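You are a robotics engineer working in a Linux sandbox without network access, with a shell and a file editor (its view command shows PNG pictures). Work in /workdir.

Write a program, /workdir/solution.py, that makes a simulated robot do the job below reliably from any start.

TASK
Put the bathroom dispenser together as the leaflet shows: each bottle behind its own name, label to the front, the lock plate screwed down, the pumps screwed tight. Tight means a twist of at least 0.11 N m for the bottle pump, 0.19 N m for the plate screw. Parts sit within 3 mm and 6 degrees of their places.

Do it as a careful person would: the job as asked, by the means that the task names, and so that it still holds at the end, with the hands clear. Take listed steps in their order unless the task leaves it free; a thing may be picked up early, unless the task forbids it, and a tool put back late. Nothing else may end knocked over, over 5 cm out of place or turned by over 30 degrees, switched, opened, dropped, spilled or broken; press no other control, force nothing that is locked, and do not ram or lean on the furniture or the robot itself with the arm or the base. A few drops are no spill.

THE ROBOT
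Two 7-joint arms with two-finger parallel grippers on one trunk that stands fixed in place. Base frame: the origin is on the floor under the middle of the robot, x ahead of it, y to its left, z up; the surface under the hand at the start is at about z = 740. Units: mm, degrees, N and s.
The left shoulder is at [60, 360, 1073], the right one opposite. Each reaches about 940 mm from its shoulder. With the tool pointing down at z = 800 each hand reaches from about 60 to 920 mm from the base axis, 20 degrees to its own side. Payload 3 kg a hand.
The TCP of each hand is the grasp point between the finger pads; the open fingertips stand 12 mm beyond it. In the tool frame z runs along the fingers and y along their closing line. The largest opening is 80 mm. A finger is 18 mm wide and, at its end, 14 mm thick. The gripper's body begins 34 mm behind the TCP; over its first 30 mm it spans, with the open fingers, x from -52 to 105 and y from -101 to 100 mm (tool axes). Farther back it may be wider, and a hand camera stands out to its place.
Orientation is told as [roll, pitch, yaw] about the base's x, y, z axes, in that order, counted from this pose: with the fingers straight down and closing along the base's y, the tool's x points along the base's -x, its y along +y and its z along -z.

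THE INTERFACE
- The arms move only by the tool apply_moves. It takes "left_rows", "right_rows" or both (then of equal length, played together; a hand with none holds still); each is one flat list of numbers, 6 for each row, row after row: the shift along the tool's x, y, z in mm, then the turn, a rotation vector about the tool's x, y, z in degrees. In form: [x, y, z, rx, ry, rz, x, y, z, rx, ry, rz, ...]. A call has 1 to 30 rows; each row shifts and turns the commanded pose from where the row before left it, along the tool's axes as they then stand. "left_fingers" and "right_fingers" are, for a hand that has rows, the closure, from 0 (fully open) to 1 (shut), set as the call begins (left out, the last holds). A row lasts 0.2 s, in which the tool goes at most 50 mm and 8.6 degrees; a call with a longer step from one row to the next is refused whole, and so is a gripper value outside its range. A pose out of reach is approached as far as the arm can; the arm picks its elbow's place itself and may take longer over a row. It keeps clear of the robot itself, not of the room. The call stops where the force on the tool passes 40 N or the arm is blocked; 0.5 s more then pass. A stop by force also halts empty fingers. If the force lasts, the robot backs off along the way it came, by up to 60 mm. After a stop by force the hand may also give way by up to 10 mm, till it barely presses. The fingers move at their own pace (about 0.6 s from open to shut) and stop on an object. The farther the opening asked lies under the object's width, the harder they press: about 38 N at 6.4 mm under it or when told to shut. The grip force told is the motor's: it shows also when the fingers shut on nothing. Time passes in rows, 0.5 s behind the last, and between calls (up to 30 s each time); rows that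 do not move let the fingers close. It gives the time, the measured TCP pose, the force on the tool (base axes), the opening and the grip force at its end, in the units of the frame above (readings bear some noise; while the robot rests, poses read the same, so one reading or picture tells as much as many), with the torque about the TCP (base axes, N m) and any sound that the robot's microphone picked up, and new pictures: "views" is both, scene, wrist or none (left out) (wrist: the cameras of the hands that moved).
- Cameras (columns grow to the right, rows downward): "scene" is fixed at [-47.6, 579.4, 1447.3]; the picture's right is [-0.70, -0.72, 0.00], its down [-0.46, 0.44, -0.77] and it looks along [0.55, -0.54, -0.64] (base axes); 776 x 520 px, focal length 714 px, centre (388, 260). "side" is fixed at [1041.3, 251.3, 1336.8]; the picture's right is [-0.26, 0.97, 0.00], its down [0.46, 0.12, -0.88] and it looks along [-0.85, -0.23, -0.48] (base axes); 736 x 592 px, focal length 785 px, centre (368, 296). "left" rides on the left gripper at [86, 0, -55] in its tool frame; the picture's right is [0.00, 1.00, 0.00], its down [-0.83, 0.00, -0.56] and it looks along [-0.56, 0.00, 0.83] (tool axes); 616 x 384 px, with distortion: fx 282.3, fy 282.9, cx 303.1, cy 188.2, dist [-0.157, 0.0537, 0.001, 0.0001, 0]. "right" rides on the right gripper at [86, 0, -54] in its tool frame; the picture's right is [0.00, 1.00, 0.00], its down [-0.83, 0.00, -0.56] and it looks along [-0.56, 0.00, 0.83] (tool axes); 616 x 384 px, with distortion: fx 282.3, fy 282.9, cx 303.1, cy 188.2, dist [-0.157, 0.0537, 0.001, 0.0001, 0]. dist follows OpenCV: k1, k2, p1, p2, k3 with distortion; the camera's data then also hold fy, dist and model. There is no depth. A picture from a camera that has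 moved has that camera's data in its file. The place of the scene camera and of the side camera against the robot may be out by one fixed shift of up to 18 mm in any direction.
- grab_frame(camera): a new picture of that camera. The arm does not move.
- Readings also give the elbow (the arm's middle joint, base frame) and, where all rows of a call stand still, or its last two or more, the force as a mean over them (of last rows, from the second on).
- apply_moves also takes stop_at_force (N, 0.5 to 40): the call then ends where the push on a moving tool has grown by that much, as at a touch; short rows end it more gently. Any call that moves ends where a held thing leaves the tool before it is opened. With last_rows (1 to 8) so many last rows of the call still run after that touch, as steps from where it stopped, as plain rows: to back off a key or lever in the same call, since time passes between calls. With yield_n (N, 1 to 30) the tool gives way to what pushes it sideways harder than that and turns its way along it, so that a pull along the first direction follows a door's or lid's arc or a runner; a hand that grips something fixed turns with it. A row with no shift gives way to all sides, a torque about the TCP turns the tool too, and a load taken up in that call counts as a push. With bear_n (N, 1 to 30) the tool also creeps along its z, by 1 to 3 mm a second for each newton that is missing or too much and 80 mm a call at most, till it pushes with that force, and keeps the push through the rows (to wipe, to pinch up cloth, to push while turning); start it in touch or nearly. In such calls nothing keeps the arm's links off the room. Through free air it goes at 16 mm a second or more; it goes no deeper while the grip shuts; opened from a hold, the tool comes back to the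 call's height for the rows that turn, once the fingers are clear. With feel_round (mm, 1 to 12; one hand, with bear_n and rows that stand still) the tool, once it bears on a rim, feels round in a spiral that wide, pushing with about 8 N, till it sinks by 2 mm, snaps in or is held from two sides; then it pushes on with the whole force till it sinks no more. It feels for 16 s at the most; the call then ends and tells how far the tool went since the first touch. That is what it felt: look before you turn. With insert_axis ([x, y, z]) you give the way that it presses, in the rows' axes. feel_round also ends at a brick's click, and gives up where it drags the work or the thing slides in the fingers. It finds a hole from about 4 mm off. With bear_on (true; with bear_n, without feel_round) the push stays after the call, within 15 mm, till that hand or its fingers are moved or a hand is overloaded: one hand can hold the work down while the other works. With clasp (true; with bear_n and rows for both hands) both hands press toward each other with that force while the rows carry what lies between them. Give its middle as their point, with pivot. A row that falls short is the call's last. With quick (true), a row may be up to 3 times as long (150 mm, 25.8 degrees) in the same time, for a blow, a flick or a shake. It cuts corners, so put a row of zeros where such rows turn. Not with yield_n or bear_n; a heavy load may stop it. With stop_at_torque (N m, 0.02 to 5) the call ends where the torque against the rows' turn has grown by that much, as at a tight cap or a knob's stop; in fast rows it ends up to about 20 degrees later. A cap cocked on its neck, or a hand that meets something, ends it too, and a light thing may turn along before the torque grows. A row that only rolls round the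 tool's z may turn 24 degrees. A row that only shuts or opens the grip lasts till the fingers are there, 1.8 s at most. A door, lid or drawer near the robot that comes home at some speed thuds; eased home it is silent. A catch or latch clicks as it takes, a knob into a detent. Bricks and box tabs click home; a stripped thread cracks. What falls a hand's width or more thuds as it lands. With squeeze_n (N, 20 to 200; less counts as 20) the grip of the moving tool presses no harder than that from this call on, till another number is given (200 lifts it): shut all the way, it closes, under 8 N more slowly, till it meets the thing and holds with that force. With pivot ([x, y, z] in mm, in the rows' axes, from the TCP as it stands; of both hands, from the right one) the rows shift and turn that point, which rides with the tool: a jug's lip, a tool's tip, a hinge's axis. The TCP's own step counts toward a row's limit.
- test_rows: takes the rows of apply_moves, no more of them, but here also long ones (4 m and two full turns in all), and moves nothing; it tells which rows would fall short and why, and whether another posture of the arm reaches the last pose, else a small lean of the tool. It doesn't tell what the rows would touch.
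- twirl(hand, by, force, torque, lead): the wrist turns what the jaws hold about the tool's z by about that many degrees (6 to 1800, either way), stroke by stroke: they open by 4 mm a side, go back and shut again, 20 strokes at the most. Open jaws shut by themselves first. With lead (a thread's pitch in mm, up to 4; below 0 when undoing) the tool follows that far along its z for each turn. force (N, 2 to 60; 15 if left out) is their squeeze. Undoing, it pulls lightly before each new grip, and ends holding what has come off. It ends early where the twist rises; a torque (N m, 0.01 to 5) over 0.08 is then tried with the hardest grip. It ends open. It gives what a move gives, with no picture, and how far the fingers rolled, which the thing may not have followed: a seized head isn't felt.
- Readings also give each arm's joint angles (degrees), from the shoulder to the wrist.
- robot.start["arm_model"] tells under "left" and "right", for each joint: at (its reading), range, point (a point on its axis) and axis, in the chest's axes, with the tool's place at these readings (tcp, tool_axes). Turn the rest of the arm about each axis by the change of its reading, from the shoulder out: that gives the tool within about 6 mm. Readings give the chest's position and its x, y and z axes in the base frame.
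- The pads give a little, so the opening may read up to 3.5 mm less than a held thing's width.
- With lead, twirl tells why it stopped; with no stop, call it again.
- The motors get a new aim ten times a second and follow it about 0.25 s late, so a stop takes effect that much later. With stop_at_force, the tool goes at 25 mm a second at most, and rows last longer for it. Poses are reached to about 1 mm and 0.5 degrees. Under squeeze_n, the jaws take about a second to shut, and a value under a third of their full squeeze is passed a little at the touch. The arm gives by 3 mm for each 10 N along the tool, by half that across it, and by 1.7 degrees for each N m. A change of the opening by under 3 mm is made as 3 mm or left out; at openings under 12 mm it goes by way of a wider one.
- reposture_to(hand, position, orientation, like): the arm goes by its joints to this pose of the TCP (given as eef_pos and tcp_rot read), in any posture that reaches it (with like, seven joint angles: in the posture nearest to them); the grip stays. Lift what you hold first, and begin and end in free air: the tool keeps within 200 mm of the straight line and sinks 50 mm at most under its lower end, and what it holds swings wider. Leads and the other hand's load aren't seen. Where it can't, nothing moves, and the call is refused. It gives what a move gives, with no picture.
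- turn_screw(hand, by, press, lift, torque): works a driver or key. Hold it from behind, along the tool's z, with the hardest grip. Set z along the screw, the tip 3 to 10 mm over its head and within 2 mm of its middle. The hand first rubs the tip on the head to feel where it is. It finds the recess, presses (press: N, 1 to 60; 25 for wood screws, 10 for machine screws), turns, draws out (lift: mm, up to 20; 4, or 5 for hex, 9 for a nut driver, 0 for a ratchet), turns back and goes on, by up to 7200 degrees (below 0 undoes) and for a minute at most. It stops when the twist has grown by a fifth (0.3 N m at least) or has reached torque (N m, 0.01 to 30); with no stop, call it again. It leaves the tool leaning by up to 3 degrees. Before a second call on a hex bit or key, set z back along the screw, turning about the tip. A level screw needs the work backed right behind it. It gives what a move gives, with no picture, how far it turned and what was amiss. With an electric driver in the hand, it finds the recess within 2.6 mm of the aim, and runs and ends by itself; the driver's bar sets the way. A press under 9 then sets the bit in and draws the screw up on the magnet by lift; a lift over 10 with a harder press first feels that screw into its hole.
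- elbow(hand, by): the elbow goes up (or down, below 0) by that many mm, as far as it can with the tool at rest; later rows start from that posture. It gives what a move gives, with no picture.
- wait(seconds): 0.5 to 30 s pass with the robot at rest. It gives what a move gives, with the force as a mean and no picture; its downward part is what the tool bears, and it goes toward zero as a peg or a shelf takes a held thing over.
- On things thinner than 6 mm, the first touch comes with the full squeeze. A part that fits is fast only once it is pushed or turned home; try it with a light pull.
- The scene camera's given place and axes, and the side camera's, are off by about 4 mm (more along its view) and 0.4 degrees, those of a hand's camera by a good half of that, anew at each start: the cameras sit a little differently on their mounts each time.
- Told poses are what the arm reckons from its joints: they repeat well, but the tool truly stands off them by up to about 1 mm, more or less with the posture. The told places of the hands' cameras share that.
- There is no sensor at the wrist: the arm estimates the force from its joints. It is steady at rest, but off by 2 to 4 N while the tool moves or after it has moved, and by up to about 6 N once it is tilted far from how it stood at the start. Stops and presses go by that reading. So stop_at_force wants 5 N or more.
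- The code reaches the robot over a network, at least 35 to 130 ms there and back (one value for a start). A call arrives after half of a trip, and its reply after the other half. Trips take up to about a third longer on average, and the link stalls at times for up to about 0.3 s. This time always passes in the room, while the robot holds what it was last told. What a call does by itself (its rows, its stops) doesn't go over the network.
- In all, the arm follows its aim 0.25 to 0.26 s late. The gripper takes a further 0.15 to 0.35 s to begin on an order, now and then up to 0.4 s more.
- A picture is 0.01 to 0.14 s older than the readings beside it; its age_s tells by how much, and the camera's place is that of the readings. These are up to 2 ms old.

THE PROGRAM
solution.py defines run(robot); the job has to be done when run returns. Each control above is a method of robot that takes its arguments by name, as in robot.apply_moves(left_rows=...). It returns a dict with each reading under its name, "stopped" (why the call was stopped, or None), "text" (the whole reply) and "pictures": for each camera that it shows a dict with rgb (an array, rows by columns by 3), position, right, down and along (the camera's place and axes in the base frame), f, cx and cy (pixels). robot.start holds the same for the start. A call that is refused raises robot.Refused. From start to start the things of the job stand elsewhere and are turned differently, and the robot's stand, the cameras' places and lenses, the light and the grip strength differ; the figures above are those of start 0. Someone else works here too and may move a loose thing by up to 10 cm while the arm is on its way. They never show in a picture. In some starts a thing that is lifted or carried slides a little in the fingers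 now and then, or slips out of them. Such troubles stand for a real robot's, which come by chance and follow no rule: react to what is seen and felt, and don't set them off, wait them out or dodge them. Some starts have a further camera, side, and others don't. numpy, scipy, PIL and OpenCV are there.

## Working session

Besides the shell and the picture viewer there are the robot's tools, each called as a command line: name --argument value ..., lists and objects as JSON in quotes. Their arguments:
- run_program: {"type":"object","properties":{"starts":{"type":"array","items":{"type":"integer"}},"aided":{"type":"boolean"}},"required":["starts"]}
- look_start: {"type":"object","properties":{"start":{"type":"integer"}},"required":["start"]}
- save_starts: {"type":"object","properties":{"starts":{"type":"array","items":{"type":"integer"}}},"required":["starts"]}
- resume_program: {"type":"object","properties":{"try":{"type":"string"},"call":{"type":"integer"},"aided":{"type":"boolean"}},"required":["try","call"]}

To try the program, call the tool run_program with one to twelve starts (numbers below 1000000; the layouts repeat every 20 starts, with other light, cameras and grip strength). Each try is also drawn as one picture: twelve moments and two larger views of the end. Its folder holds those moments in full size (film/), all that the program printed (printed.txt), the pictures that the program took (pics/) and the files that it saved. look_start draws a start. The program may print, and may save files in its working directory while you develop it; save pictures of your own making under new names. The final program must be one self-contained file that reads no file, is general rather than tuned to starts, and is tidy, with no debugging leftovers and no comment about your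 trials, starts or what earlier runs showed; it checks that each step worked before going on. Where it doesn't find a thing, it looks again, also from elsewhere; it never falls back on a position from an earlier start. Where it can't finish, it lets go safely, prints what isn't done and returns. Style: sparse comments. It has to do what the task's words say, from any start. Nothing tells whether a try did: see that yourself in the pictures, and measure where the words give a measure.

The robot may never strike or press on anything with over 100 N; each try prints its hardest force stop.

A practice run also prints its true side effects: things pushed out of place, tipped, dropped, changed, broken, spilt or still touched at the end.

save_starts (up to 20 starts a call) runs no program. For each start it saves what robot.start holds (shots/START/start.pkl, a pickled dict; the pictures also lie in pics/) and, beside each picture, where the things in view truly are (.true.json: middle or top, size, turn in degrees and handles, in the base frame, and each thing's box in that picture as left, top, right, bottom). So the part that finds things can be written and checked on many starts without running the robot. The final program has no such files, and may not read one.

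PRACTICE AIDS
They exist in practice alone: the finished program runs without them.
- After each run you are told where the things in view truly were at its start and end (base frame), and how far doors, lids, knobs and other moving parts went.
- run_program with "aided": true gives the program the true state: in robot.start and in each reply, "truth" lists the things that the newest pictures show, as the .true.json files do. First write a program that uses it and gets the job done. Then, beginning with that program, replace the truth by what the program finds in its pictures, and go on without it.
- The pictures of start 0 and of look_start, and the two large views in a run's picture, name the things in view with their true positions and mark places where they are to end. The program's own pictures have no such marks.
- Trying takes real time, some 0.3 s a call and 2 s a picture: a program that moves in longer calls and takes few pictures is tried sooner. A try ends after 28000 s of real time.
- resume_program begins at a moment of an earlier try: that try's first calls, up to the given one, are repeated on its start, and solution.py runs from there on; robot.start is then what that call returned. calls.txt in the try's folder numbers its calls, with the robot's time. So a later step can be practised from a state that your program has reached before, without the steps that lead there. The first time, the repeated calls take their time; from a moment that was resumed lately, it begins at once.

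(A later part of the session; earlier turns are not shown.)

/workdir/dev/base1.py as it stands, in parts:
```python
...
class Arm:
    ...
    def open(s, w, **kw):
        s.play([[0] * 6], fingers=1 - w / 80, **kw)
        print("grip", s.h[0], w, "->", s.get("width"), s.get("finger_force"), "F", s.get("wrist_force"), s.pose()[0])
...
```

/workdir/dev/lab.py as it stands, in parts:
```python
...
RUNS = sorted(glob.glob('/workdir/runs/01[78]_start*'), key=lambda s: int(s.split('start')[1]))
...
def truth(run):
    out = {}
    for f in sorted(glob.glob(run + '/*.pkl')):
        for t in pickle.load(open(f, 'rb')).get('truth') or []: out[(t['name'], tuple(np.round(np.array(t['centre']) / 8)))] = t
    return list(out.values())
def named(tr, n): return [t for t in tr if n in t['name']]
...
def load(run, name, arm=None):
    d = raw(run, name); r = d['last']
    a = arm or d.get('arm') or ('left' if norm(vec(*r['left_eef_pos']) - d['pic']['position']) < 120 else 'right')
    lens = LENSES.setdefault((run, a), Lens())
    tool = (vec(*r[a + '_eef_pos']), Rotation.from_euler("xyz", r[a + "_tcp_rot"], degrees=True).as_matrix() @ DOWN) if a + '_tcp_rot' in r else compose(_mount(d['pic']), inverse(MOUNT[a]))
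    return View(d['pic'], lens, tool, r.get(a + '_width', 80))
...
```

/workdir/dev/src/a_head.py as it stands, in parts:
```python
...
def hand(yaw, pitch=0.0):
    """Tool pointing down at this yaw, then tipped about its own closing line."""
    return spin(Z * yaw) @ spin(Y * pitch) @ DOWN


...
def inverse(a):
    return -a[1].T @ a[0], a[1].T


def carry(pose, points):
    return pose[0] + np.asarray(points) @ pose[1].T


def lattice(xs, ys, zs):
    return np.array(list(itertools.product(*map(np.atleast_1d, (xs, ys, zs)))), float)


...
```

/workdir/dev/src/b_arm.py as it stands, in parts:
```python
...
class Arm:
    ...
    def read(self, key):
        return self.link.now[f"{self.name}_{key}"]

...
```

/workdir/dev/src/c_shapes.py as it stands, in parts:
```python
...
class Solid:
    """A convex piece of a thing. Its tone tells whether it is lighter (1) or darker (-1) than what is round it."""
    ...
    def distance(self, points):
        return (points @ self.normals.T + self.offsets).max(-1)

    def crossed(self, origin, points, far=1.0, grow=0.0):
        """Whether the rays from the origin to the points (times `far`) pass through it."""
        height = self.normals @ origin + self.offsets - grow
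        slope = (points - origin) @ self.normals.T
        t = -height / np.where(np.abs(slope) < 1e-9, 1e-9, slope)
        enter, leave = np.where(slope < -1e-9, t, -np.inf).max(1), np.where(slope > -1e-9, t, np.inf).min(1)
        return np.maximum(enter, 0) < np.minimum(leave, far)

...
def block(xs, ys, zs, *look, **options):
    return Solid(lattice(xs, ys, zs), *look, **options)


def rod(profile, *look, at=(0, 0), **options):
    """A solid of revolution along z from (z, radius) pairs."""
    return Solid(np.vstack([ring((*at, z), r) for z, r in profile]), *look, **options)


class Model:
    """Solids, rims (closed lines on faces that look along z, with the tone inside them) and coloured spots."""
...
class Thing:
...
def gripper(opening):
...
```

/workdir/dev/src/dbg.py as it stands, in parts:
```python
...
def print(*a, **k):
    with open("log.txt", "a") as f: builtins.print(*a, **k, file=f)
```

```bash
cd /workdir; cat dev/src/c_shapes.py dev/src/d_vision.py dev/src/dbg.py
```

```text
# ---------------------------------------------------------------- shapes

class Solid:
    """A convex piece of a thing. Its tone tells whether it is lighter (1) or darker (-1) than what is round it."""

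    def __init__(self, corners, colour=None, tone=0, outlined=True):
        self.corners, self.colour, self.tone, self.outlined = np.array(corners, float), colour, tone, outlined
        planes = np.unique(ConvexHull(self.corners).equations.round(4), axis=0)
        self.normals, self.offsets = planes[:, :3], planes[:, 3]

    def distance(self, points):
        return (points @ self.normals.T + self.offsets).max(-1)

    def crossed(self, origin, points, far=1.0, grow=0.0):
        """Whether the rays from the origin to the points (times `far`) pass through it."""
        height = self.normals @ origin + self.offsets - grow
        slope = (points - origin) @ self.normals.T
        t = -height / np.where(np.abs(slope) < 1e-9, 1e-9, slope)
        enter, leave = np.where(slope < -1e-9, t, -np.inf).max(1), np.where(slope > -1e-9, t, np.inf).min(1)
        return np.maximum(enter, 0) < np.minimum(leave, far)

    def cloud(self, spacing=5.0):
        low, high = self.corners.min(0), self.corners.max(0)
        points = lattice(*[np.linspace(a, b, int((b - a) / spacing) + 2) for a, b in zip(low, high)])
        depth = self.distance(points)
        return np.vstack([self.corners, points[(depth < 0.3) & (depth > -spacing)]])


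def block(xs, ys, zs, *look, **options):
    return Solid(lattice(xs, ys, zs), *look, **options)


def rod(profile, *look, at=(0, 0), **options):
    """A solid of revolution along z from (z, radius) pairs."""
    return Solid(np.vstack([ring((*at, z), r) for z, r in profile]), *look, **options)


class Model:
    """Solids, rims (closed lines on faces that look along z, with the tone inside them) and coloured spots."""

    def __init__(self, solids, rims=(), spots=()):
        self.solids, self.rims, self.spots = solids, rims, spots
        self._cloud = None

    @property
    def cloud(self):
        if self._cloud is None:
            self._cloud = np.vstack([solid.cloud() for solid in self.solids])
        return self._cloud


class Thing:
    def __init__(self, model, pose):
        self.model, self.pose, self.match = model, pose, 0.0

    @property
    def p(self):
        return self.pose[0]

    @property
    def R(self):
        return self.pose[1]

    @property
    def yaw(self):
        return heading(self.R[:, 0])

    def at(self, *local):
        return carry(self.pose, vec(*local))

    def hides(self, origin, points, grow=0.0):
        back = inverse(self.pose)
        origin, points = carry(back, origin), carry(back, points)
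        return np.any([solid.crossed(origin, points, grow=grow) for solid in self.model.solids], axis=0)


def rectangle(half_x, half_y, z, at=(0, 0)):
    return vec((1, 1, 0), (-1, 1, 0), (-1, -1, 0), (1, -1, 0)) * (half_x, half_y, 0) + (*at, z)


def border(half_x, half_y, z, n=(5, 12)):
    return np.vstack([lattice(np.linspace(-half_x, half_x, n[0]), (-half_y, half_y), z),
                      lattice((-half_x, half_x), np.linspace(-half_y, half_y, n[1]), z)])


def gripper(opening):
    solids = [block((-21, 21), (-104, 104), (-120, -34)), block((-54, 30), (-30, 30), (-100, -44)),
              block((72, 113), (-15, 15), (-85, -46)), block((25, 100), (-12, 12), (-100, -68)),
              rod([(-300, 62), (-110, 55)])]
    for side in (1, -1):
        inner = opening / 2
        solids.append(block((-9.5, 9.5), (side * inner, side * (inner + 14.5)), (-8, 12)))
        solids.append(Solid(np.vstack([lattice((-10, 10), (side * inner, side * (inner + 15)), -4),
                                       lattice((-11, 11), (side * (inner + 6), side * (inner + 29)), -34)])))
    return Model(solids)


POCKETS = (70.0, 0.0, -70.0)
POSTS = (122.0, -122.0)
POST_HEIGHT = 122.0
POCKET_FLOOR = 12.0
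BOTTLE_HEIGHT = 134.0
PLATE_THICKNESS = 5.0
STANDS = ((-70, -205), (-30, -295), (60, -225))
SCREW_HOLES = ((-100, 85), (-100, 145))

BOARD = Model(
    [block((-140, 140), (-340, 340), (-10, 0), "wood")],
    spots=[("wood", 1.0, border(132, 332, 0)), ("wood", -1.0, border(152, 352, 0))])

FIXTURES = Model(
    [rod([(0, 12), (110, 12)], "grey", at=at) for at in STANDS]
    + [block((-112, -88), (73, 157), (0, 16), "wood")]
    + [block((-45, 5), (y - 5, y + 5), (0, 12), "wood") for y in (-90, 90)])

LEAFLET = Model([Solid(np.vstack([lattice((152, 162), (-300, 300), -10), lattice((280, 290), (-300, 300), 260)]))])

HOLDER = Model(
    [block((-42, 42), (-136, 136), (0, 10), "dark", -1)]
    + [block((-30, 30), (y - 30, y + 30), (10, 38), "dark", -1, outlined=False) for y in POCKETS]
    + [rod([(10, 8), (POST_HEIGHT, 8)], "grey", at=(0, y), outlined=False) for y in POSTS],
    rims=[(ring((0, y, POST_HEIGHT), 8), 1) for y in POSTS],
    spots=[("dark", 1.0, border(36, 130, 8)), ("dark", -1.0, border(50, 144, 4))])

PLATE = Model(
    [block((-22, 22), (-134, 134), (0, PLATE_THICKNESS), "light", outlined=False)],
    rims=[(rectangle(22, 134, PLATE_THICKNESS), 1)]
    + [(ring((0, y, PLATE_THICKNESS), 13), -1) for y in POCKETS]
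    + [(ring((0, y, PLATE_THICKNESS), 2.75, 12), -1) for y in POSTS],
    spots=[("light", 1.0, border(18, 130, 5)), ("light", -0.6, border(28, 140, 5)),
           ("light", -0.4, np.vstack([ring((0, y, 5), 7, 4) for y in POCKETS]))])


def bottle_model(colour):
    body = np.vstack([lattice((-a, a), (-b, b), (0, 104)) for a, b in ((25, 23), (23, 25))] + [rectangle(23, 23, 106)])
    return Model(
        [Solid(body, colour), rod([(106, 11.5), (BOTTLE_HEIGHT, 11.5)], colour)],
        rims=[(ring((0, 0, BOTTLE_HEIGHT), 8.75), -1)],
        spots=[(colour, 0.6, border(20, 20, 102, (3, 3))), (colour, 0.4, border(20, 20, 24, (3, 3))),
               (colour, -0.4, border(32, 32, 102, (4, 4))), (colour, -0.4, border(32, 32, 24, (4, 4)))])


BOTTLES = {colour: bottle_model(colour) for colour in ("orange", "green", "light")}

PUMP_BODY = [rod([(17, 10.5), (29, 10.5)], "dark", -1), rod([(3, 5), (17, 5)], "grey", outlined=False),
             rod([(-16, 16.5), (3, 16.5)], "dark", -1), rod([(-36, 7.25), (-16, 7.25)], "light", 1),
             rod([(-108, 2.75), (-36, 2.75)], "light", 1)]
PUMP = Model(PUMP_BODY + [block((-29.5, 0), (-3.5, 3.5), (21, 28), "dark", -1)])

SCREW = Model([rod([(-4, 4.5), (0, 4.5)], "grey"), rod([(-16, 2.5), (-4, 2.5)], "grey")])

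DRIVER_LENGTH = 204.0
DRIVER = Model([rod([(0, 8), (5, 13.5), (14, 16), (22, 16)], "yellow"), rod([(22, 16), (45, 16), (82, 12.5)], "dark", -1),
                rod([(82, 12.5), (96, 13.5), (106, 9)], "yellow"), rod([(106, 3), (194, 3)], "grey"),
                rod([(194, 3), (DRIVER_LENGTH, 1)], "dark", -1)])


# ---------------------------------------------------------------- vision

# log(green / red) and log(blue / green), counted from the board's wood
HUES = {"wood": (0, 0), "shadow": (-0.08, -0.15), "plain": (0.21, 0.37), "table": (0.41, 0.28),
        "green": (0.66, 0.15), "orange": (-0.17, -0.42), "yellow": (0.15, -0.24)}


def ramp(value, low, high):
    return np.clip((value - low) / (high - low), 0, 1)


def sample(image, pixels):
    shape = pixels.shape[:-1]
    flat = np.float32(pixels).reshape(-1, 2)
    pad = np.vstack([flat, np.zeros((-len(flat) % 256, 2), np.float32)]).reshape(-1, 256, 2)
    values = cv2.remap(image, pad, None, cv2.INTER_LINEAR, borderMode=cv2.BORDER_REPLICATE)
    return values.reshape(-1, *image.shape[2:])[:len(flat)].reshape(shape + image.shape[2:])


class Lens:
    """What is learned about one hand's camera: the error of its mount, and how it sees the wood."""

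    def __init__(self):
        self.error = np.zeros(6)
        self.wood = None


class View:
    def __init__(self, picture, lens, tool, opening):
        self.lens, self.picture = lens, picture
        self.mount = vec(*picture["position"]), np.column_stack([picture[k] for k in ("right", "down", "along")])
        self.hand = Thing(gripper(opening), tool)
        self.height, self.width = picture["rgb"].shape[:2]
        smooth = cv2.GaussianBlur(np.float32(picture["rgb"]), (0, 0), 0.8) + 3
        red, green, blue = smooth.transpose(2, 0, 1)
        warm = (green > 0.6 * red) & (green < 0.88 * red) & (blue > 0.45 * green) & (blue < 0.78 * green) & (red > 50)
        if lens.wood is None or warm.mean() > 0.2:
            lens.wood = np.median(smooth[warm], axis=0) if warm.any() else vec(150, 115, 74)
        self.rgb = np.float32(smooth / lens.wood[1])
        logs = np.log(smooth / lens.wood)
        self.shade = np.float32(logs[..., 1])
        a, b = logs[..., 1] - logs[..., 0], logs[..., 2] - logs[..., 1]
        cost = np.stack([2 * (a - u) ** 2 + (b - v) ** 2 for u, v in HUES.values()]) / 0.04
        odds = np.exp(cost.min(0) - cost)
        black = ramp(-self.shade, 1.1, 1.5)
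        self.maps = {name: share * (1 - black) for name, share in zip(HUES, odds / odds.sum(0))}
        plain = self.maps["plain"]
        self.maps["wood"] += self.maps.pop("shadow")
        self.maps["dark"] = np.maximum(plain * ramp(-self.shade, 0.0, 0.5), black)
        self.maps["light"] = plain * ramp(self.shade, -0.3, 0.15)
        self.maps["grey"] = plain + black
        self.maps = {name: np.float32(share) for name, share in self.maps.items()}

    @property
    def eye(self):
        return compose(self.mount, (self.lens.error[:3], spin(self.lens.error[3:])))

    def project(self, points):
        origin, axes = self.eye
        local = (points - origin) @ axes
        depth = np.maximum(local[..., 2], 0.4 * np.linalg.norm(local, axis=-1))
        x, y = local[..., 0] / depth, local[..., 1] / depth
        k1, k2, p1, p2, _ = self.picture["dist"]
        r2 = x * x + y * y
        gain = 1 + k1 * r2 + k2 * r2 * r2
        x, y = x * gain + 2 * p1 * x * y + p2 * (r2 + 2 * x * x), y * gain + p1 * (r2 + 2 * y * y) + 2 * p2 * x * y
        return np.stack([self.picture["f"] * x + self.picture["cx"], self.picture["fy"] * y + self.picture["cy"]], -1)

    def framed(self, pixels, margin=3):
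        return np.all((pixels > margin) & (pixels < (self.width - margin, self.height - margin)), axis=-1)

    def sees(self, points, others=()):
        seen = self.framed(self.project(points))
        for thing in (self.hand, *others):
            if seen.any():
                seen[seen] = ~thing.hides(self.eye[0], points[seen], grow=1.5)
        return seen

    def open_area(self, others):
        area = np.ones((self.height, self.width), np.uint8)
        fingers = [(self.hand.pose, solid) for solid in self.hand.model.solids[-4:]]
        for pose, solid in fingers + [(thing.pose, solid) for thing in others for solid in thing.model.solids]:
            corners = carry(pose, solid.corners)
            pixels = self.project(np.vstack([corners, (corners + corners[::-1]) / 2]))
            if self.framed(pixels, -150).any():
                cv2.fillConvexPoly(area, cv2.convexHull(np.int32(pixels)), 0)
        return np.float32(cv2.erode(area, np.ones((5, 5), np.uint8)))


def search(model, views, centre, half, yaws, others=(), cell=2.0, tip=np.eye(3), best=3):
    """Slides the model's spots over the plane through `centre`. Returns the best (score, pose) pairs."""
    spots = [(colour, weight / len(points), point)
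             for colour, weight, points in model.spots for point in points @ tip.T]
    pad = int(max(norm(point[:2]) for _, _, point in spots) / cell) + 2
    nx, ny = (int(h / cell) for h in half)
    grid = lattice(np.arange(-nx - pad, nx + pad + 1), np.arange(-ny - pad, ny + pad + 1), 0) * cell + centre
    grid = grid.reshape(2 * (nx + pad) + 1, -1, 3)
    areas = [view.open_area(others) for view in views]
    layers = {}

    def layer(colour, z):
        if (colour, z) not in layers:
            total, count = 0, 1e-3
            for view, area in zip(views, areas):
                pixels = view.project(grid + Z * z)
                seen = sample(area, pixels) * view.framed(pixels)
                total, count = total + seen * sample(view.maps[colour], pixels), count + seen
            layers[colour, z] = np.float32((total + 0.1 * 0.3) / (count + 0.1))
        return layers[colour, z]

    top = np.full((2 * nx + 1, 2 * ny + 1), -9, np.float32)
    top_yaw = np.zeros_like(top)
    for yaw in yaws:
        score, R = np.zeros_like(top), spin(Z * yaw)
        for colour, weight, point in spots:
            i, j = pad + np.rint((R @ point)[:2] / cell).astype(int)
            score += weight * layer(colour, 2 * round(point[2] / 2))[i:i + 2 * nx + 1, j:j + 2 * ny + 1]
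        top_yaw[score > top] = yaw
        top = np.maximum(top, score)
    found = []
    for _ in range(best):
        i, j = np.unravel_index(top.argmax(), top.shape)
        found.append((float(top[i, j]), (grid[i + pad, j + pad], spin(Z * top_yaw[i, j]) @ tip)))
        cv2.circle(top, (int(j), int(i)), 8, -9, -1)
    return found


def outline(thing, view, others=()):
    """Visible points of a thing's edges in its own frame, their outward directions in the picture, their tones."""
    eye = carry(inverse(thing.pose), view.eye[0])
    loops = [(rim, tone, None) for rim, tone in thing.model.rims if eye[2] > rim[0, 2]]
    for solid in thing.model.solids:
        if solid.outlined:
            local = carry(compose(inverse(view.eye), thing.pose), solid.corners)
            if local[:, 2].min() > 5:
                hull = cv2.convexHull(np.float32(1000 * local[:, :2] / local[:, 2:]), returnPoints=False)[:, 0]
                loops.append((solid.corners[hull], solid.tone, solid))
    found = [(np.zeros((0, 3)), np.zeros((0, 2)), np.zeros(0))]
    for loop, tone, owner in loops:
        loop = np.vstack([loop, loop[:1]])
        pixels = view.project(carry(thing.pose, loop))
        run = np.concatenate([[0], np.cumsum(np.linalg.norm(np.diff(pixels, axis=0), axis=1))])
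        n = int(np.clip(run[-1] / 3, 10, 150))
        marks = (np.arange(n) + 0.5) / n * run[-1]
        points, before, after = (np.column_stack([np.interp((marks + d) % run[-1], run, loop[:, k]) for k in range(3)])
                                 for d in (0, -1, 1))
        along = unit(view.project(carry(thing.pose, after)) - view.project(carry(thing.pose, before)) + 1e-9)
        turning = np.sign(np.sum(pixels[:-1, 0] * pixels[1:, 1] - pixels[1:, 0] * pixels[:-1, 1]))
        keep = view.sees(carry(thing.pose, points), others)
        for solid in thing.model.solids:
            if solid is not owner:
                alike = owner is not None and solid.colour == owner.colour
                keep &= ~solid.crossed(eye, points, far=9 if alike else 1, grow=0.6 if alike else -0.3)
        found.append((points[keep], turning * along[keep, ::-1] * (1, -1), np.full(keep.sum(), tone)))
    return [np.concatenate(column) for column in zip(*found)]


def nearest_edges(view, pixels, outward, tones, reach):
    """For each outline point: how far off the likeliest edge lies, and how strong it is."""
    steps = np.arange(-reach - 1, reach + 1.01, 0.5)
    profile = sample(view.rgb, pixels[:, None] + steps[:, None] * outward[:, None])
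    drop = profile[:, :-2] - profile[:, 2:]
    strength = np.select([tones[:, None] > 0, tones[:, None] < 0],
                         [1.3 * drop[..., 2], -0.8 * (drop[..., 0] + drop[..., 1])], np.linalg.norm(drop, axis=-1))
    left, middle, right = strength[:, :-2], strength[:, 1:-1], strength[:, 2:]
    peaks = np.where((middle >= left) & (middle >= right), np.maximum(middle, 0), 0)
    k = (np.sqrt(peaks) * np.exp(-0.5 * (steps[2:-2] / reach) ** 2)).argmax(1)
    rows = np.arange(len(k))
    left, middle, right = left[rows, k], middle[rows, k], right[rows, k]
    between = np.clip((right - left) / (2 * (2 * middle - left - right) + 1e-6), -0.5, 0.5)
    return steps[2:-2][k] + 0.5 * between, peaks[rows, k]


def nudged(pose, change, frame):
    return pose[0] + frame @ change[:3], spin(frame @ change[3:]) @ pose[1]


FLAT = vec(20, 20, 0, 0, 0, 20)


def fit(things, views, others=(), play=FLAT, frame=np.eye(3), reaches=(5, 4, 3, 2, 2), lens=None):
    """Moves the things till their edges lie on those in the views, and sets their match.

    `play` is how far each may shift and turn along the frame's axes. With `lens`, its mount is corrected too.
    """
    starts = [thing.pose for thing in things]
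    spread = np.concatenate([play] * len(things) + [[2.5] * 3 + [0.3] * 3 if lens else []])
    free = np.flatnonzero(spread)
    x = np.concatenate([np.zeros(6 * len(things)), lens.error if lens else []])

    def apply(x):
        for i, thing in enumerate(things):
            thing.pose = nudged(starts[i], x[6 * i:6 * i + 6], frame)
        if lens:
            lens.error = x[-6:].copy()

    def misses(x):
        apply(x)
        return np.concatenate([((view.project(carry(thing.pose, points)) - edges) * outward).sum(1)
                               for thing, view, points, outward, edges in pairs])

    for reach in reaches:
        pairs, weights, owners = [], [], []
        for (i, thing), view in itertools.product(enumerate(things), views):
            points, outward, tones = outline(thing, view, [t for t in (*things, *others) if t is not thing])
            if len(points):
                pixels = view.project(carry(thing.pose, points))
                offset, strength = nearest_edges(view, pixels, outward, tones, reach)
                pairs.append((thing, view, points, outward, pixels + offset[:, None] * outward))
                weights.append(ramp(strength, 0.02, 0.10))
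                owners.append(np.full(len(points), i))
        if not pairs:
            break
        weights, owners = np.concatenate(weights), np.concatenate(owners)
        miss = misses(x)
        J = np.column_stack([(misses(x + 0.01 * np.eye(len(x))[k]) - miss) / 0.01 for k in free])
        step = np.zeros(len(free))
        for _ in range(6):
            w = weights / (1 + ((miss + J @ step) / (0.3 * reach)) ** 2)
            step = -np.linalg.solve(J.T * w @ J + np.diag(spread[free] ** -2.0), J.T * w @ miss + x[free] / spread[free] ** 2)
        x[free] += step
        good = weights * (np.abs(misses(x)) < 1.2)
        for i, thing in enumerate(things):
            thing.match = good[owners == i].sum() / max(np.sum(owners == i), 12)
    return things[0]


import pickle
np.set_printoptions(suppress=True, precision=1, linewidth=220)
_call = Link.call
def _logged(self, control, **a):
    r = _call(self, control, **a)
    for l in r["text"].split("\n"):
        if l and not l.startswith(("time", "left_", "right_", "chest", "left joints", "right joints", "stops so far")) and "picture" not in l: print("   >>", l[:200])
    return r
Link.call = _logged
def T(link, name): return [t for t in link.now["truth"] if name in t["name"]]
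def ts(link, name): return [(t["centre"], t["yaw"], t["tilt"]) for t in T(link, name)]
def st(arm, tag=""):
    print(tag, arm.name[0], arm.pose[0], arm.read("tcp_rot"), "F", arm.read("wrist_force"), "Tz", arm.read("torque")[2], "w", arm.width, "q", np.round(arm.read("joint angles")).astype(int), "t", arm.link.now["time"])
def shot(arm, name):
    r = arm.link.robot.grab_frame(camera=arm.name); pic = r["pictures"][arm.name]
    pickle.dump(dict(pic=dict(pic), truth=r.get("truth"), arm=arm.name, last={k: v for k, v in arm.link.now.items() if k not in ("pictures", "truth")}), open(f"{name}.pkl", "wb"))
    return pic
import builtins
def print(*a, **k):
    with open("log.txt", "a") as f: builtins.print(*a, **k, file=f)
```

```bash
cd /workdir; cat dev/lab.py dev/t3.py dev/e12.py
```

```text
# offline bench: loads the sources and saved pictures
import glob, os, pickle, sys, time
import numpy as np
np.set_printoptions(suppress=True, precision=2, linewidth=220)
SRC = sorted(glob.glob('/workdir/dev/src/[a-z]_*.py'))
exec(compile(''.join(open(f).read() for f in SRC), 'src', 'exec'), globals())
RUNS = sorted(glob.glob('/workdir/runs/01[78]_start*'), key=lambda s: int(s.split('start')[1]))
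def raw(run, name): return pickle.load(open(f'{run}/{name}.pkl', 'rb'))
def truth(run):
    out = {}
    for f in sorted(glob.glob(run + '/*.pkl')):
        for t in pickle.load(open(f, 'rb')).get('truth') or []: out[(t['name'], tuple(np.round(np.array(t['centre']) / 8)))] = t
    return list(out.values())
def named(tr, n): return [t for t in tr if n in t['name']]
def grid(ims, cols, out, sc=1):
    H = max(i.shape[0] for i in ims); W = max(i.shape[1] for i in ims); rows = (len(ims) + cols - 1) // cols
    M = np.zeros((rows * (H + 2), cols * (W + 2), 3), np.uint8)
    for k, i in enumerate(ims):
        if i.ndim == 2: i = np.dstack([i] * 3)
        M[k // cols * (H + 2):k // cols * (H + 2) + i.shape[0], k % cols * (W + 2):k % cols * (W + 2) + i.shape[1]] = i
    if sc != 1: M = cv2.resize(M, None, fx=sc, fy=sc, interpolation=cv2.INTER_AREA if sc < 1 else cv2.INTER_CUBIC)
    cv2.imwrite('/workdir/viz/' + out, M[:, :, ::-1])
LENSES = {}
_s0 = pickle.load(open('/workdir/shots/0/start.pkl', 'rb'))
def _mount(pic): return vec(*pic["position"]), np.column_stack([pic[k] for k in ("right", "down", "along")])
MOUNT = {a: compose(inverse((vec(*_s0[a + '_eef_pos']), Rotation.from_euler("xyz", _s0[a + "_tcp_rot"], degrees=True).as_matrix() @ DOWN)), _mount(_s0['pictures'][a])) for a in ('left', 'right')}
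def load(run, name, arm=None):
    d = raw(run, name); r = d['last']
    a = arm or d.get('arm') or ('left' if norm(vec(*r['left_eef_pos']) - d['pic']['position']) < 120 else 'right')
    lens = LENSES.setdefault((run, a), Lens())
    tool = (vec(*r[a + '_eef_pos']), Rotation.from_euler("xyz", r[a + "_tcp_rot"], degrees=True).as_matrix() @ DOWN) if a + '_tcp_rot' in r else compose(_mount(d['pic']), inverse(MOUNT[a]))
    return View(d['pic'], lens, tool, r.get(a + '_width', 80))
def draw(view, things, sc=2, crop=None, others=(), dots=True, size=None):
    im = cv2.resize(view.picture['rgb'], None, fx=sc, fy=sc, interpolation=cv2.INTER_CUBIC)
    for t in things:
        P, n, tone = outline(t, view, [o for o in (*things, *others) if o is not t])
        if len(P) and dots:
            for u, k in zip(view.project(carry(t.pose, P)), tone):
                cv2.circle(im, tuple(np.int32(((u + .5) * sc - .5) * 16)), 12, {0: (255, 0, 255), 1: (255, 0, 0), -1: (0, 255, 255)}[int(k)], -1, cv2.LINE_AA, 4)
    if crop is not None:
        u = np.int32(view.project(vec(*crop)) * sc); w, h = size or (300, 300)
        im = np.pad(im, ((2000, 2000), (2000, 2000), (0, 0)))[2000 + u[1] - h // 2:2000 + u[1] + h // 2, 2000 + u[0] - w // 2:2000 + u[0] + w // 2]
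    return np.ascontiguousarray(im[::-1, ::-1])
def classes(view):
    col = dict(wood=(150, 100, 40), table=(150, 220, 200), green=(0, 200, 0), orange=(255, 100, 0), yellow=(255, 255, 0), dark=(0, 0, 200), light=(255, 255, 255))
    return np.uint8(np.clip(sum(view.maps[k][..., None] * vec(*c) for k, c in col.items()), 0, 255) * (0.5 + 0.5 * view.open_area([])[..., None]))[::-1, ::-1]
exec(open('/workdir/dev/lab.py').read())
def err(t,tr,name,dy=90):
    q=named(tr,name)[0]; return '%s %5.1f %5.1f %4.1f m%.2f'%(name[:3],*(t.p[:2]-q['centre'][:2]),wrap(t.yaw-q['yaw']-dy,180),t.match)
ims=[]
for run in RUNS:
    tr=truth(run); t0=time.time()
    v=load(run,'r0')
    s,pose=search(BOARD,[v],vec(480,-50,750),(220,260),range(-20,21,4),cell=5,best=1)[0]
    board=fit([Thing(BOARD,pose)],[v],reaches=(6,4,3,2))
    s1,pose=search(HOLDER,[v],board.p,(150,340),range(-90,90,3),cell=3,best=1)[0]
    holder=fit([Thing(HOLDER,pose)],[v])
    s2,pose=search(PLATE,[v],board.p+Z*12,(150,340),range(-90,90,3),cell=3,best=1)[0]
    plate=fit([Thing(PLATE,pose)],[v])
    print(run[-2:],'%.2f %.2f %.2f'%(s,s1,s2),err(board,tr,'board'),err(holder,tr,'holder'),err(plate,tr,'lock'),'%.1fs'%(time.time()-t0),end=' ')
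    for a in 'rl':
        vs=[load(run,a+'1'),load(run,a+'2')]; lens=vs[0].lens
        P,H=Thing(PLATE,plate.pose),Thing(HOLDER,holder.pose)
        fit([P,H],vs,play=vec(20,20,0,0,0,20),lens=lens,reaches=(8,6,4,3,2,2,2))
        print('\n      ',a,err(H,tr,'holder'),err(P,tr,'lock'),lens.error,end='')
        if run in (RUNS[0],RUNS[5]) and a=='r': ims+=[draw(x,[P,H],sc=2,crop=(P.p+H.p)/2,size=(1100,600)) for x in vs]
    print()
grid(ims,2,'m1.png',0.9)
CAM = vec(86, 0, -55)
def view(at, dist, yaw, pitch=0, off=25):
    R = hand(yaw, pitch)
    ray = R @ vec(-np.sin(np.radians(off)), 0, np.cos(np.radians(off)))
    return at - ray * dist - R @ CAM, R
def run(robot):
    link = Link(robot); L, R = Arm(link, "left"), Arm(link, "right")
    B = at_height(T(link, "board")[0]["centre"], 750)
    def see(arm, name, *a, **k):
        pose = view(*a, **k); room = arm.room([pose])[0]
        if room < 3: print("skip", name, pose[0], room); return
        try: arm.go(pose, rest=1)
        except Trouble as e: print(name, e)
        shot(arm, name); st(arm, name)
    L.go((vec(400, 420, 1100), hand(0)))
    see(R, "r0", vec(478, -80, 750), 470, 0, 22)
    see(R, "r1", B + vec(10, 0, 20), 240, 0)
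    see(R, "r2", B + vec(0, 0, 20), 240, 170)
    see(R, "r3", B + vec(-10, -240, 50), 270, 170)
    see(R, "r4", B + vec(-10, -240, 50), 270, 90)
    see(R, "r5", B + vec(-10, -240, 50), 270, 0, 15)
    R.go((vec(400, -430, 1100), hand(0)))
    see(L, "l0", vec(478, 120, 750), 470, 0, 22)
    see(L, "l1", B + vec(10, 0, 20), 240, 0)
    see(L, "l7", B + vec(-100, 90, 10), 215, 0, 15)
    see(L, "l2", B + vec(0, 0, 20), 240, -170)
    see(L, "l5", B + vec(0, 260, 80), 270, -170, -8)
    see(L, "l4", B + vec(0, 260, 80), 270, -75, -8)
    see(L, "l3", B + vec(0, 260, 80), 270, 30, -8)
```

```bash
cd /workdir; cat > dev/t4.py <<'E'
exec(open('/workdir/dev/lab.py').read())
run=RUNS[0]; v=load(run,'r1')
print(carry(inverse(v.hand.pose),v.eye[0]))
tr=truth(run); q=named(tr,'lock')[0]; print(q)
pts=np.array([q['centre']])
for s in v.hand.model.solids:
    print(s.crossed(carry(inverse(v.hand.pose),v.eye[0]),carry(inverse(v.hand.pose),pts),grow=1.5), s.distance(carry(inverse(v.hand.pose),v.eye[0])))
for t in tr: print(t)
E
python3 dev/t4.py
```

```text
[ 86.61   0.8  -54.81]
{'name': 'lock plate', 'centre': [408.0, 50.0, 764.0], 'size': [268.0, 44.0, 5.0], 'yaw': -90.0, 'tilt': 0, 'foot_top_z': [762.0, 767.0]}
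[False] 65.6126729236347
[False] 56.612672923634705
[ True] -8.80737604906551
[False] 13.19262395093449
[False] 55.19262395093449
[False] 77.1126729236347
[False] 74.87441969744665
[False] 77.1126729236347
[False] 74.87441969744665
{'name': 'shampoo dispenser bottle', 'centre': [353.0, 350.0, 817.0], 'size': [50.0, 50.0, 134.0], 'yaw': -90.0, 'tilt': 0, 'foot_top_z': [750.0, 884.0]}
{'name': 'shower gel dispenser bottle', 'centre': [498.0, 340.0, 817.0], 'size': [50.0, 50.0, 134.0], 'yaw': -90.0, 'tilt': 0, 'foot_top_z': [750.0, 884.0]}
{'name': 'lotion dispenser bottle', 'centre': [431.0, 248.0, 817.0], 'size': [50.0, 50.0, 134.0], 'yaw': 115.0, 'tilt': 0, 'foot_top_z': [750.0, 884.0]}
{'name': 'lock plate', 'centre': [408.0, 50.0, 764.0], 'size': [268.0, 44.0, 5.0], 'yaw': -90.0, 'tilt': 0, 'foot_top_z': [762.0, 767.0]}
{'name': 'bottle pump', 'centre': [351.0, -155.0, 823.0], 'size': [33.0, 46.0, 137.0], 'yaw': -90.0, 'tilt': 0, 'foot_top_z': [755.0, 892.0]}
{'name': 'bottle pump', 'centre': [391.0, -190.0, 764.0], 'size': [33.0, 46.0, 137.0], 'yaw': 63.0, 'tilt': 90, 'foot_top_z': [739.0, 788.0]}
{'name': 'bottle pump', 'centre': [501.0, -144.0, 765.0], 'size': [33.0, 46.0, 137.0], 'yaw': -65.0, 'tilt': 90, 'foot_top_z': [744.0, 786.0]}
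{'name': 'plate screw', 'centre': [328.0, 195.0, 762.0], 'size': [9.0, 9.0, 16.0], 'yaw': -90.0, 'tilt': 0, 'foot_top_z': [754.0, 770.0]}
{'name': 'plate screw', 'centre': [328.0, 135.0, 762.0], 'size': [9.0, 9.0, 16.0], 'yaw': -90.0, 'tilt': 0, 'foot_top_z': [754.0, 770.0]}
{'name': 'dispenser leaflet', 'centre': [690.0, 59.0, 873.0], 'size': [420.0, 193.0, 265.0], 'yaw': -90.0, 'tilt': 0, 'foot_top_z': [740.0, 1005.0]}
{'name': 'dispenser holder', 'centre': [513.0, 50.0, 811.0], 'size': [272.0, 84.0, 122.0], 'yaw': -90.0, 'tilt': 0, 'foot_top_z': [750.0, 872.0]}
{'name': 'dispenser job board', 'centre': [428.0, 50.0, 800.0], 'size': [680.0, 280.0, 120.0], 'yaw': -90.0, 'tilt': 0, 'foot_top_z': [740.0, 860.0]}
{'name': 'cross screwdriver', 'centre': [328.0, -10.0, 765.0], 'size': [204.0, 34.0, 31.0], 'yaw': -90.0, 'tilt': 0, 'foot_top_z': [750.0, 781.0], 'handles': [[328.0, 46.0, 765.0]]}
{'name': 'soap drawer job board', 'centre': [568.0, 50.0, 618.0], 'size': [680.0, 280.0, 24.0], 'yaw': -90.0, 'tilt': 0, 'foot_top_z': [606.0, 630.0]}
```

```bash
cd /workdir; python3 - <<'E'
import re
s=open('dev/src/c_shapes.py').read()
old=s[s.index('def gripper(opening):'):s.index('POCKETS = ')]
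new='''def fingers(opening):
    solids, inner = [], opening / 2
    for side in (1, -1):
        solids.append(block((-9.5, 9.5), (side * inner, side * (inner + 14.5)), (-8, 12)))
        solids.append(Solid(np.vstack([lattice((-10, 10), (side * inner, side * (inner + 15)), -4),
                                       lattice((-11, 11), (side * (inner + 6), side * (inner + 29)), -34)])))
    return solids


PALM = block((-21, 21), (-104, 104), (-120, -34))
HAND_BODY = [PALM, block((-54, 30), (-30, 30), (-100, -44)), block((72, 113), (-15, 15), (-85, -46)),
             block((25, 100), (-12, 12), (-100, -68)), rod([(-300, 62), (-110, 55)])]

'''
s=s.replace(old,new); open('dev/src/c_shapes.py','w').write(s)
s=open('dev/src/d_vision.py').read()
s=s.replace("Thing(gripper(opening), tool)","Thing(Model([PALM] + fingers(opening)), tool)")
s=s.replace("fingers = [(self.hand.pose, solid) for solid in self.hand.model.solids[-4:]]\n        for pose, solid in fingers +","own = [(self.hand.pose, solid) for solid in self.hand.model.solids[1:]]\n        for pose, solid in own +")
open('dev/src/d_vision.py','w').write(s)
E
python3 dev/t3.py
```

```text
20 0.76 0.69 0.80 boa   4.8   0.6  0.0 m0.54 hol   1.6  -3.5 -0.0 m0.92 loc   2.9  -4.4 -0.1 m0.98 0.3s 
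       r hol  -0.1  -0.6  0.1 m0.74 loc   0.1  -0.7  0.1 m1.00 [ 1.14 -2.   -5.68 -0.12  0.09  0.02]
       l hol   1.1  -0.2  0.1 m0.69 loc   1.1  -0.2  0.1 m1.00 [-0.81 -0.69 -4.19 -0.46 -0.24 -0.14]
21 0.73 0.57 0.70 boa  -2.4  -3.4 -0.2 m0.93 hol  -2.4  -2.3 -0.2 m0.99 loc  -2.4  -2.2 -0.2 m1.00 0.3s 
       r hol  -0.1  -0.5 -0.2 m0.72 loc   0.2   0.1 -0.2 m1.00 [ 0.34  0.74  0.46 -0.31  0.14  0.08]
       l hol  -0.3  -0.4 -0.2 m0.82 loc   0.1   0.3 -0.2 m1.00 [ 1.31 -0.44 -1.02 -0.31 -0.06 -0.08]
22 0.52 0.58 0.75 boa  -2.4  -0.9  0.1 m0.72 hol  -2.0   0.7  0.2 m0.99 loc  -2.6   0.4  0.1 m1.00 0.3s 
       r hol   0.2   1.0  0.0 m0.76 loc   0.7   1.1  0.0 m1.00 [-1.49 -0.22  3.17 -0.29  0.16  0.16]
       l hol  -0.9  -0.7  0.0 m0.72 loc  -0.7  -0.6  0.1 m1.00 [ 0.33 -1.7   0.29 -0.13 -0.11 -0.08]
24 0.58 0.50 0.77 boa   1.6  -1.0  0.0 m0.74 hol   2.2  -2.9  0.1 m0.95 loc   3.3  -2.5 -0.1 m1.00 0.3s 
       r hol  -0.8  -0.1 -0.1 m0.72 loc  -0.2   0.1 -0.0 m0.99 [ 0.01 -1.49 -2.03  0.02  0.12  0.08]
       l hol  -0.1  -1.6  0.1 m0.75 loc  -0.0  -1.5  0.1 m1.00 [ 0.47  1.89  1.12 -0.26 -0.18 -0.14]
27 0.75 0.64 0.77 boa  -2.8   2.5  0.1 m0.83 hol  -1.6   0.4  0.1 m0.87 loc  -2.6  -0.5  0.1 m0.98 0.3s 
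       r hol  -0.7  -0.8  0.0 m0.71 loc  -0.3  -0.6 -0.0 m1.00 [-1.32 -0.59  4.82 -0.21  0.11  0.12]
       l hol   0.6  -0.4  0.2 m0.76 loc   1.0  -0.5  0.2 m1.00 [ 1.48 -0.84  0.45  0.1   0.   -0.04]
28 0.75 0.66 0.71 boa  -1.4  -0.9  0.2 m0.91 hol  -1.1  -1.5  0.1 m0.98 loc  -1.4  -1.8  0.2 m1.00 0.3s 
       r hol  -0.4  -1.0  0.2 m0.73 loc  -0.0  -1.1  0.2 m1.00 [ 0.59 -0.2  -0.16 -0.19  0.02 -0.01]
       l hol   0.4  -0.8 -0.1 m0.72 loc   0.6  -0.3 -0.1 m1.00 [-1.71  0.57 -3.61 -0.1  -0.23 -0.1 ]
29 0.70 0.77 0.72 boa  -0.7  -4.8 -0.1 m0.67 hol   1.3  -3.5 -0.1 m0.85 loc  -0.5  -0.9 -0.1 m0.97 0.3s 
       r hol   1.7  -1.3 -0.1 m0.63 loc   1.8  -0.9 -0.1 m1.00 [-1.15  1.38  6.25 -0.19  0.06  0.07]
       l hol   1.0   0.2 -0.1 m0.72 loc   1.0   0.5 -0.1 m1.00 [-0.08  2.03 -3.71 -0.47 -0.2  -0.14]
30 0.76 0.73 0.83 boa  -3.6   0.2  0.2 m0.92 hol  -3.6   0.5  0.1 m0.99 loc  -3.7   0.1  0.1 m1.00 0.3s 
       r hol  -1.1   0.8  0.1 m0.71 loc  -1.0   0.8  0.0 m1.00 [-1.43 -0.09  0.35 -0.43  0.23  0.2 ]
       l hol  -0.1  -1.4  0.1 m0.70 loc   0.2  -1.5  0.1 m1.00 [-0.07 -0.49  2.35 -0.34 -0.02 -0.01]
31 0.73 0.68 0.72 boa   5.1   1.6 -0.2 m0.56 hol   3.4  -1.5 -0.3 m0.97 loc   4.0  -1.0 -0.2 m1.00 0.3s 
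       r hol   0.6  -0.9 -0.2 m0.78 loc   1.1  -0.4 -0.2 m1.00 [-0.69 -1.61 -3.91  0.04  0.12  0.1 ]
       l hol   0.3   0.1 -0.0 m0.73 loc   0.3   0.4 -0.0 m1.00 [ 0.62  0.32 -2.11 -0.17 -0.09 -0.08]
32 0.74 0.65 0.82 boa  -0.3   2.6  0.4 m0.93 hol  -0.8   2.3  0.2 m0.99 loc  -0.4   1.8  0.4 m1.00 0.3s 
       r hol   0.5   1.0  0.3 m0.69 loc   0.6   0.5  0.4 m1.00 [-1.21  0.25 -0.93 -0.27  0.03  0.06]
       l hol  -0.5   0.8  0.2 m0.72 loc  -0.4   0.7  0.2 m1.00 [ 0.39 -0.47 -3.36 -0.48 -0.09 -0.07]
33 0.76 0.72 0.75 boa  -3.6  -7.1  0.2 m0.52 hol   0.5  -4.0  0.2 m0.87 loc  -1.7  -1.2  0.2 m0.88 0.3s 
       r hol   0.1   0.3  0.1 m0.67 loc   0.5   0.3  0.1 m1.00 [ 0.4  -2.31  8.67 -0.46  0.08  0.04]
       l hol  -0.9  -0.0  0.0 m0.68 loc  -0.9   0.1  0.1 m1.00 [-0.79 -1.87  4.12 -0.32 -0.08 -0.03]
34 0.76 0.74 0.76 boa  -2.4   5.5 -0.1 m0.69 hol  -3.4   2.3 -0.3 m0.99 loc  -3.1   2.6 -0.2 m0.99 0.3s 
       r hol  -1.2   0.5 -0.2 m0.73 loc  -1.2   0.9 -0.1 m1.00 [-0.1   0.42 -2.17 -0.2  -0.14 -0.11]
       l hol  -0.8  -1.6 -0.0 m0.72 loc  -0.9  -1.2  0.0 m1.00 [-0.8   0.16 -1.83 -0.08  0.14  0.12]
35 0.75 0.75 0.79 boa  -2.3   0.6  0.2 m0.74 hol  -2.9  -1.9  0.1 m0.99 loc  -2.8  -2.1 -0.0 m1.00 0.3s 
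       r hol  -0.7  -0.7  0.2 m0.72 loc  -0.4  -0.8  0.2 m1.00 [ 0.57  0.48 -2.45 -0.26 -0.02 -0.03]
       l hol   0.7   0.0  0.1 m0.76 loc   0.5  -0.0  0.1 m0.99 [-0.04 -0.66 -2.86 -0.42 -0.2  -0.13]
37 0.58 0.68 0.83 boa  -2.8  -2.5 -0.0 m0.67 hol  -0.6  -1.7 -0.4 m0.88 loc  -2.4  -0.9 -0.2 m0.99 0.3s 
       r hol   0.7   0.0 -0.1 m0.65 loc   1.1   0.4 -0.1 m1.00 [ 0.96  2.89  4.19 -0.14  0.02 -0.02]
       l hol  -0.3   0.5 -0.3 m0.71 loc  -0.2   1.3 -0.3 m1.00 [ 1.06 -1.27  1.21 -0.5  -0.09 -0.11]
38 0.70 0.76 0.76 boa  -0.0  -0.7  0.0 m0.92 hol   1.1  -0.2  0.0 m0.97 loc  -0.1  -0.4  0.0 m1.00 0.3s 
       r hol  -1.2  -0.8 -0.1 m0.72 loc  -0.9  -0.4 -0.1 m1.00 [-1.07 -2.37  1.78 -0.22  0.04  0.06]
       l hol  -0.1  -0.8  0.2 m0.72 loc  -0.1  -1.0  0.2 m1.00 [ 3.1  -0.74 -1.98 -0.39 -0.06 -0.14]
39 0.70 0.79 0.78 boa  -1.3  -4.5  0.2 m0.92 hol  -0.6  -2.8  0.2 m0.99 loc  -1.4  -3.3  0.2 m1.00 0.3s 
       r hol  -1.4   0.7  0.1 m0.71 loc  -1.2   0.7  0.1 m1.00 [ 1.51 -0.57  1.69 -0.08  0.27  0.15]
       l hol  -1.0  -0.5 -0.2 m0.73 loc  -1.1   0.2 -0.3 m1.00 [-0.24  0.3  -3.6  -0.03  0.15  0.12]
```

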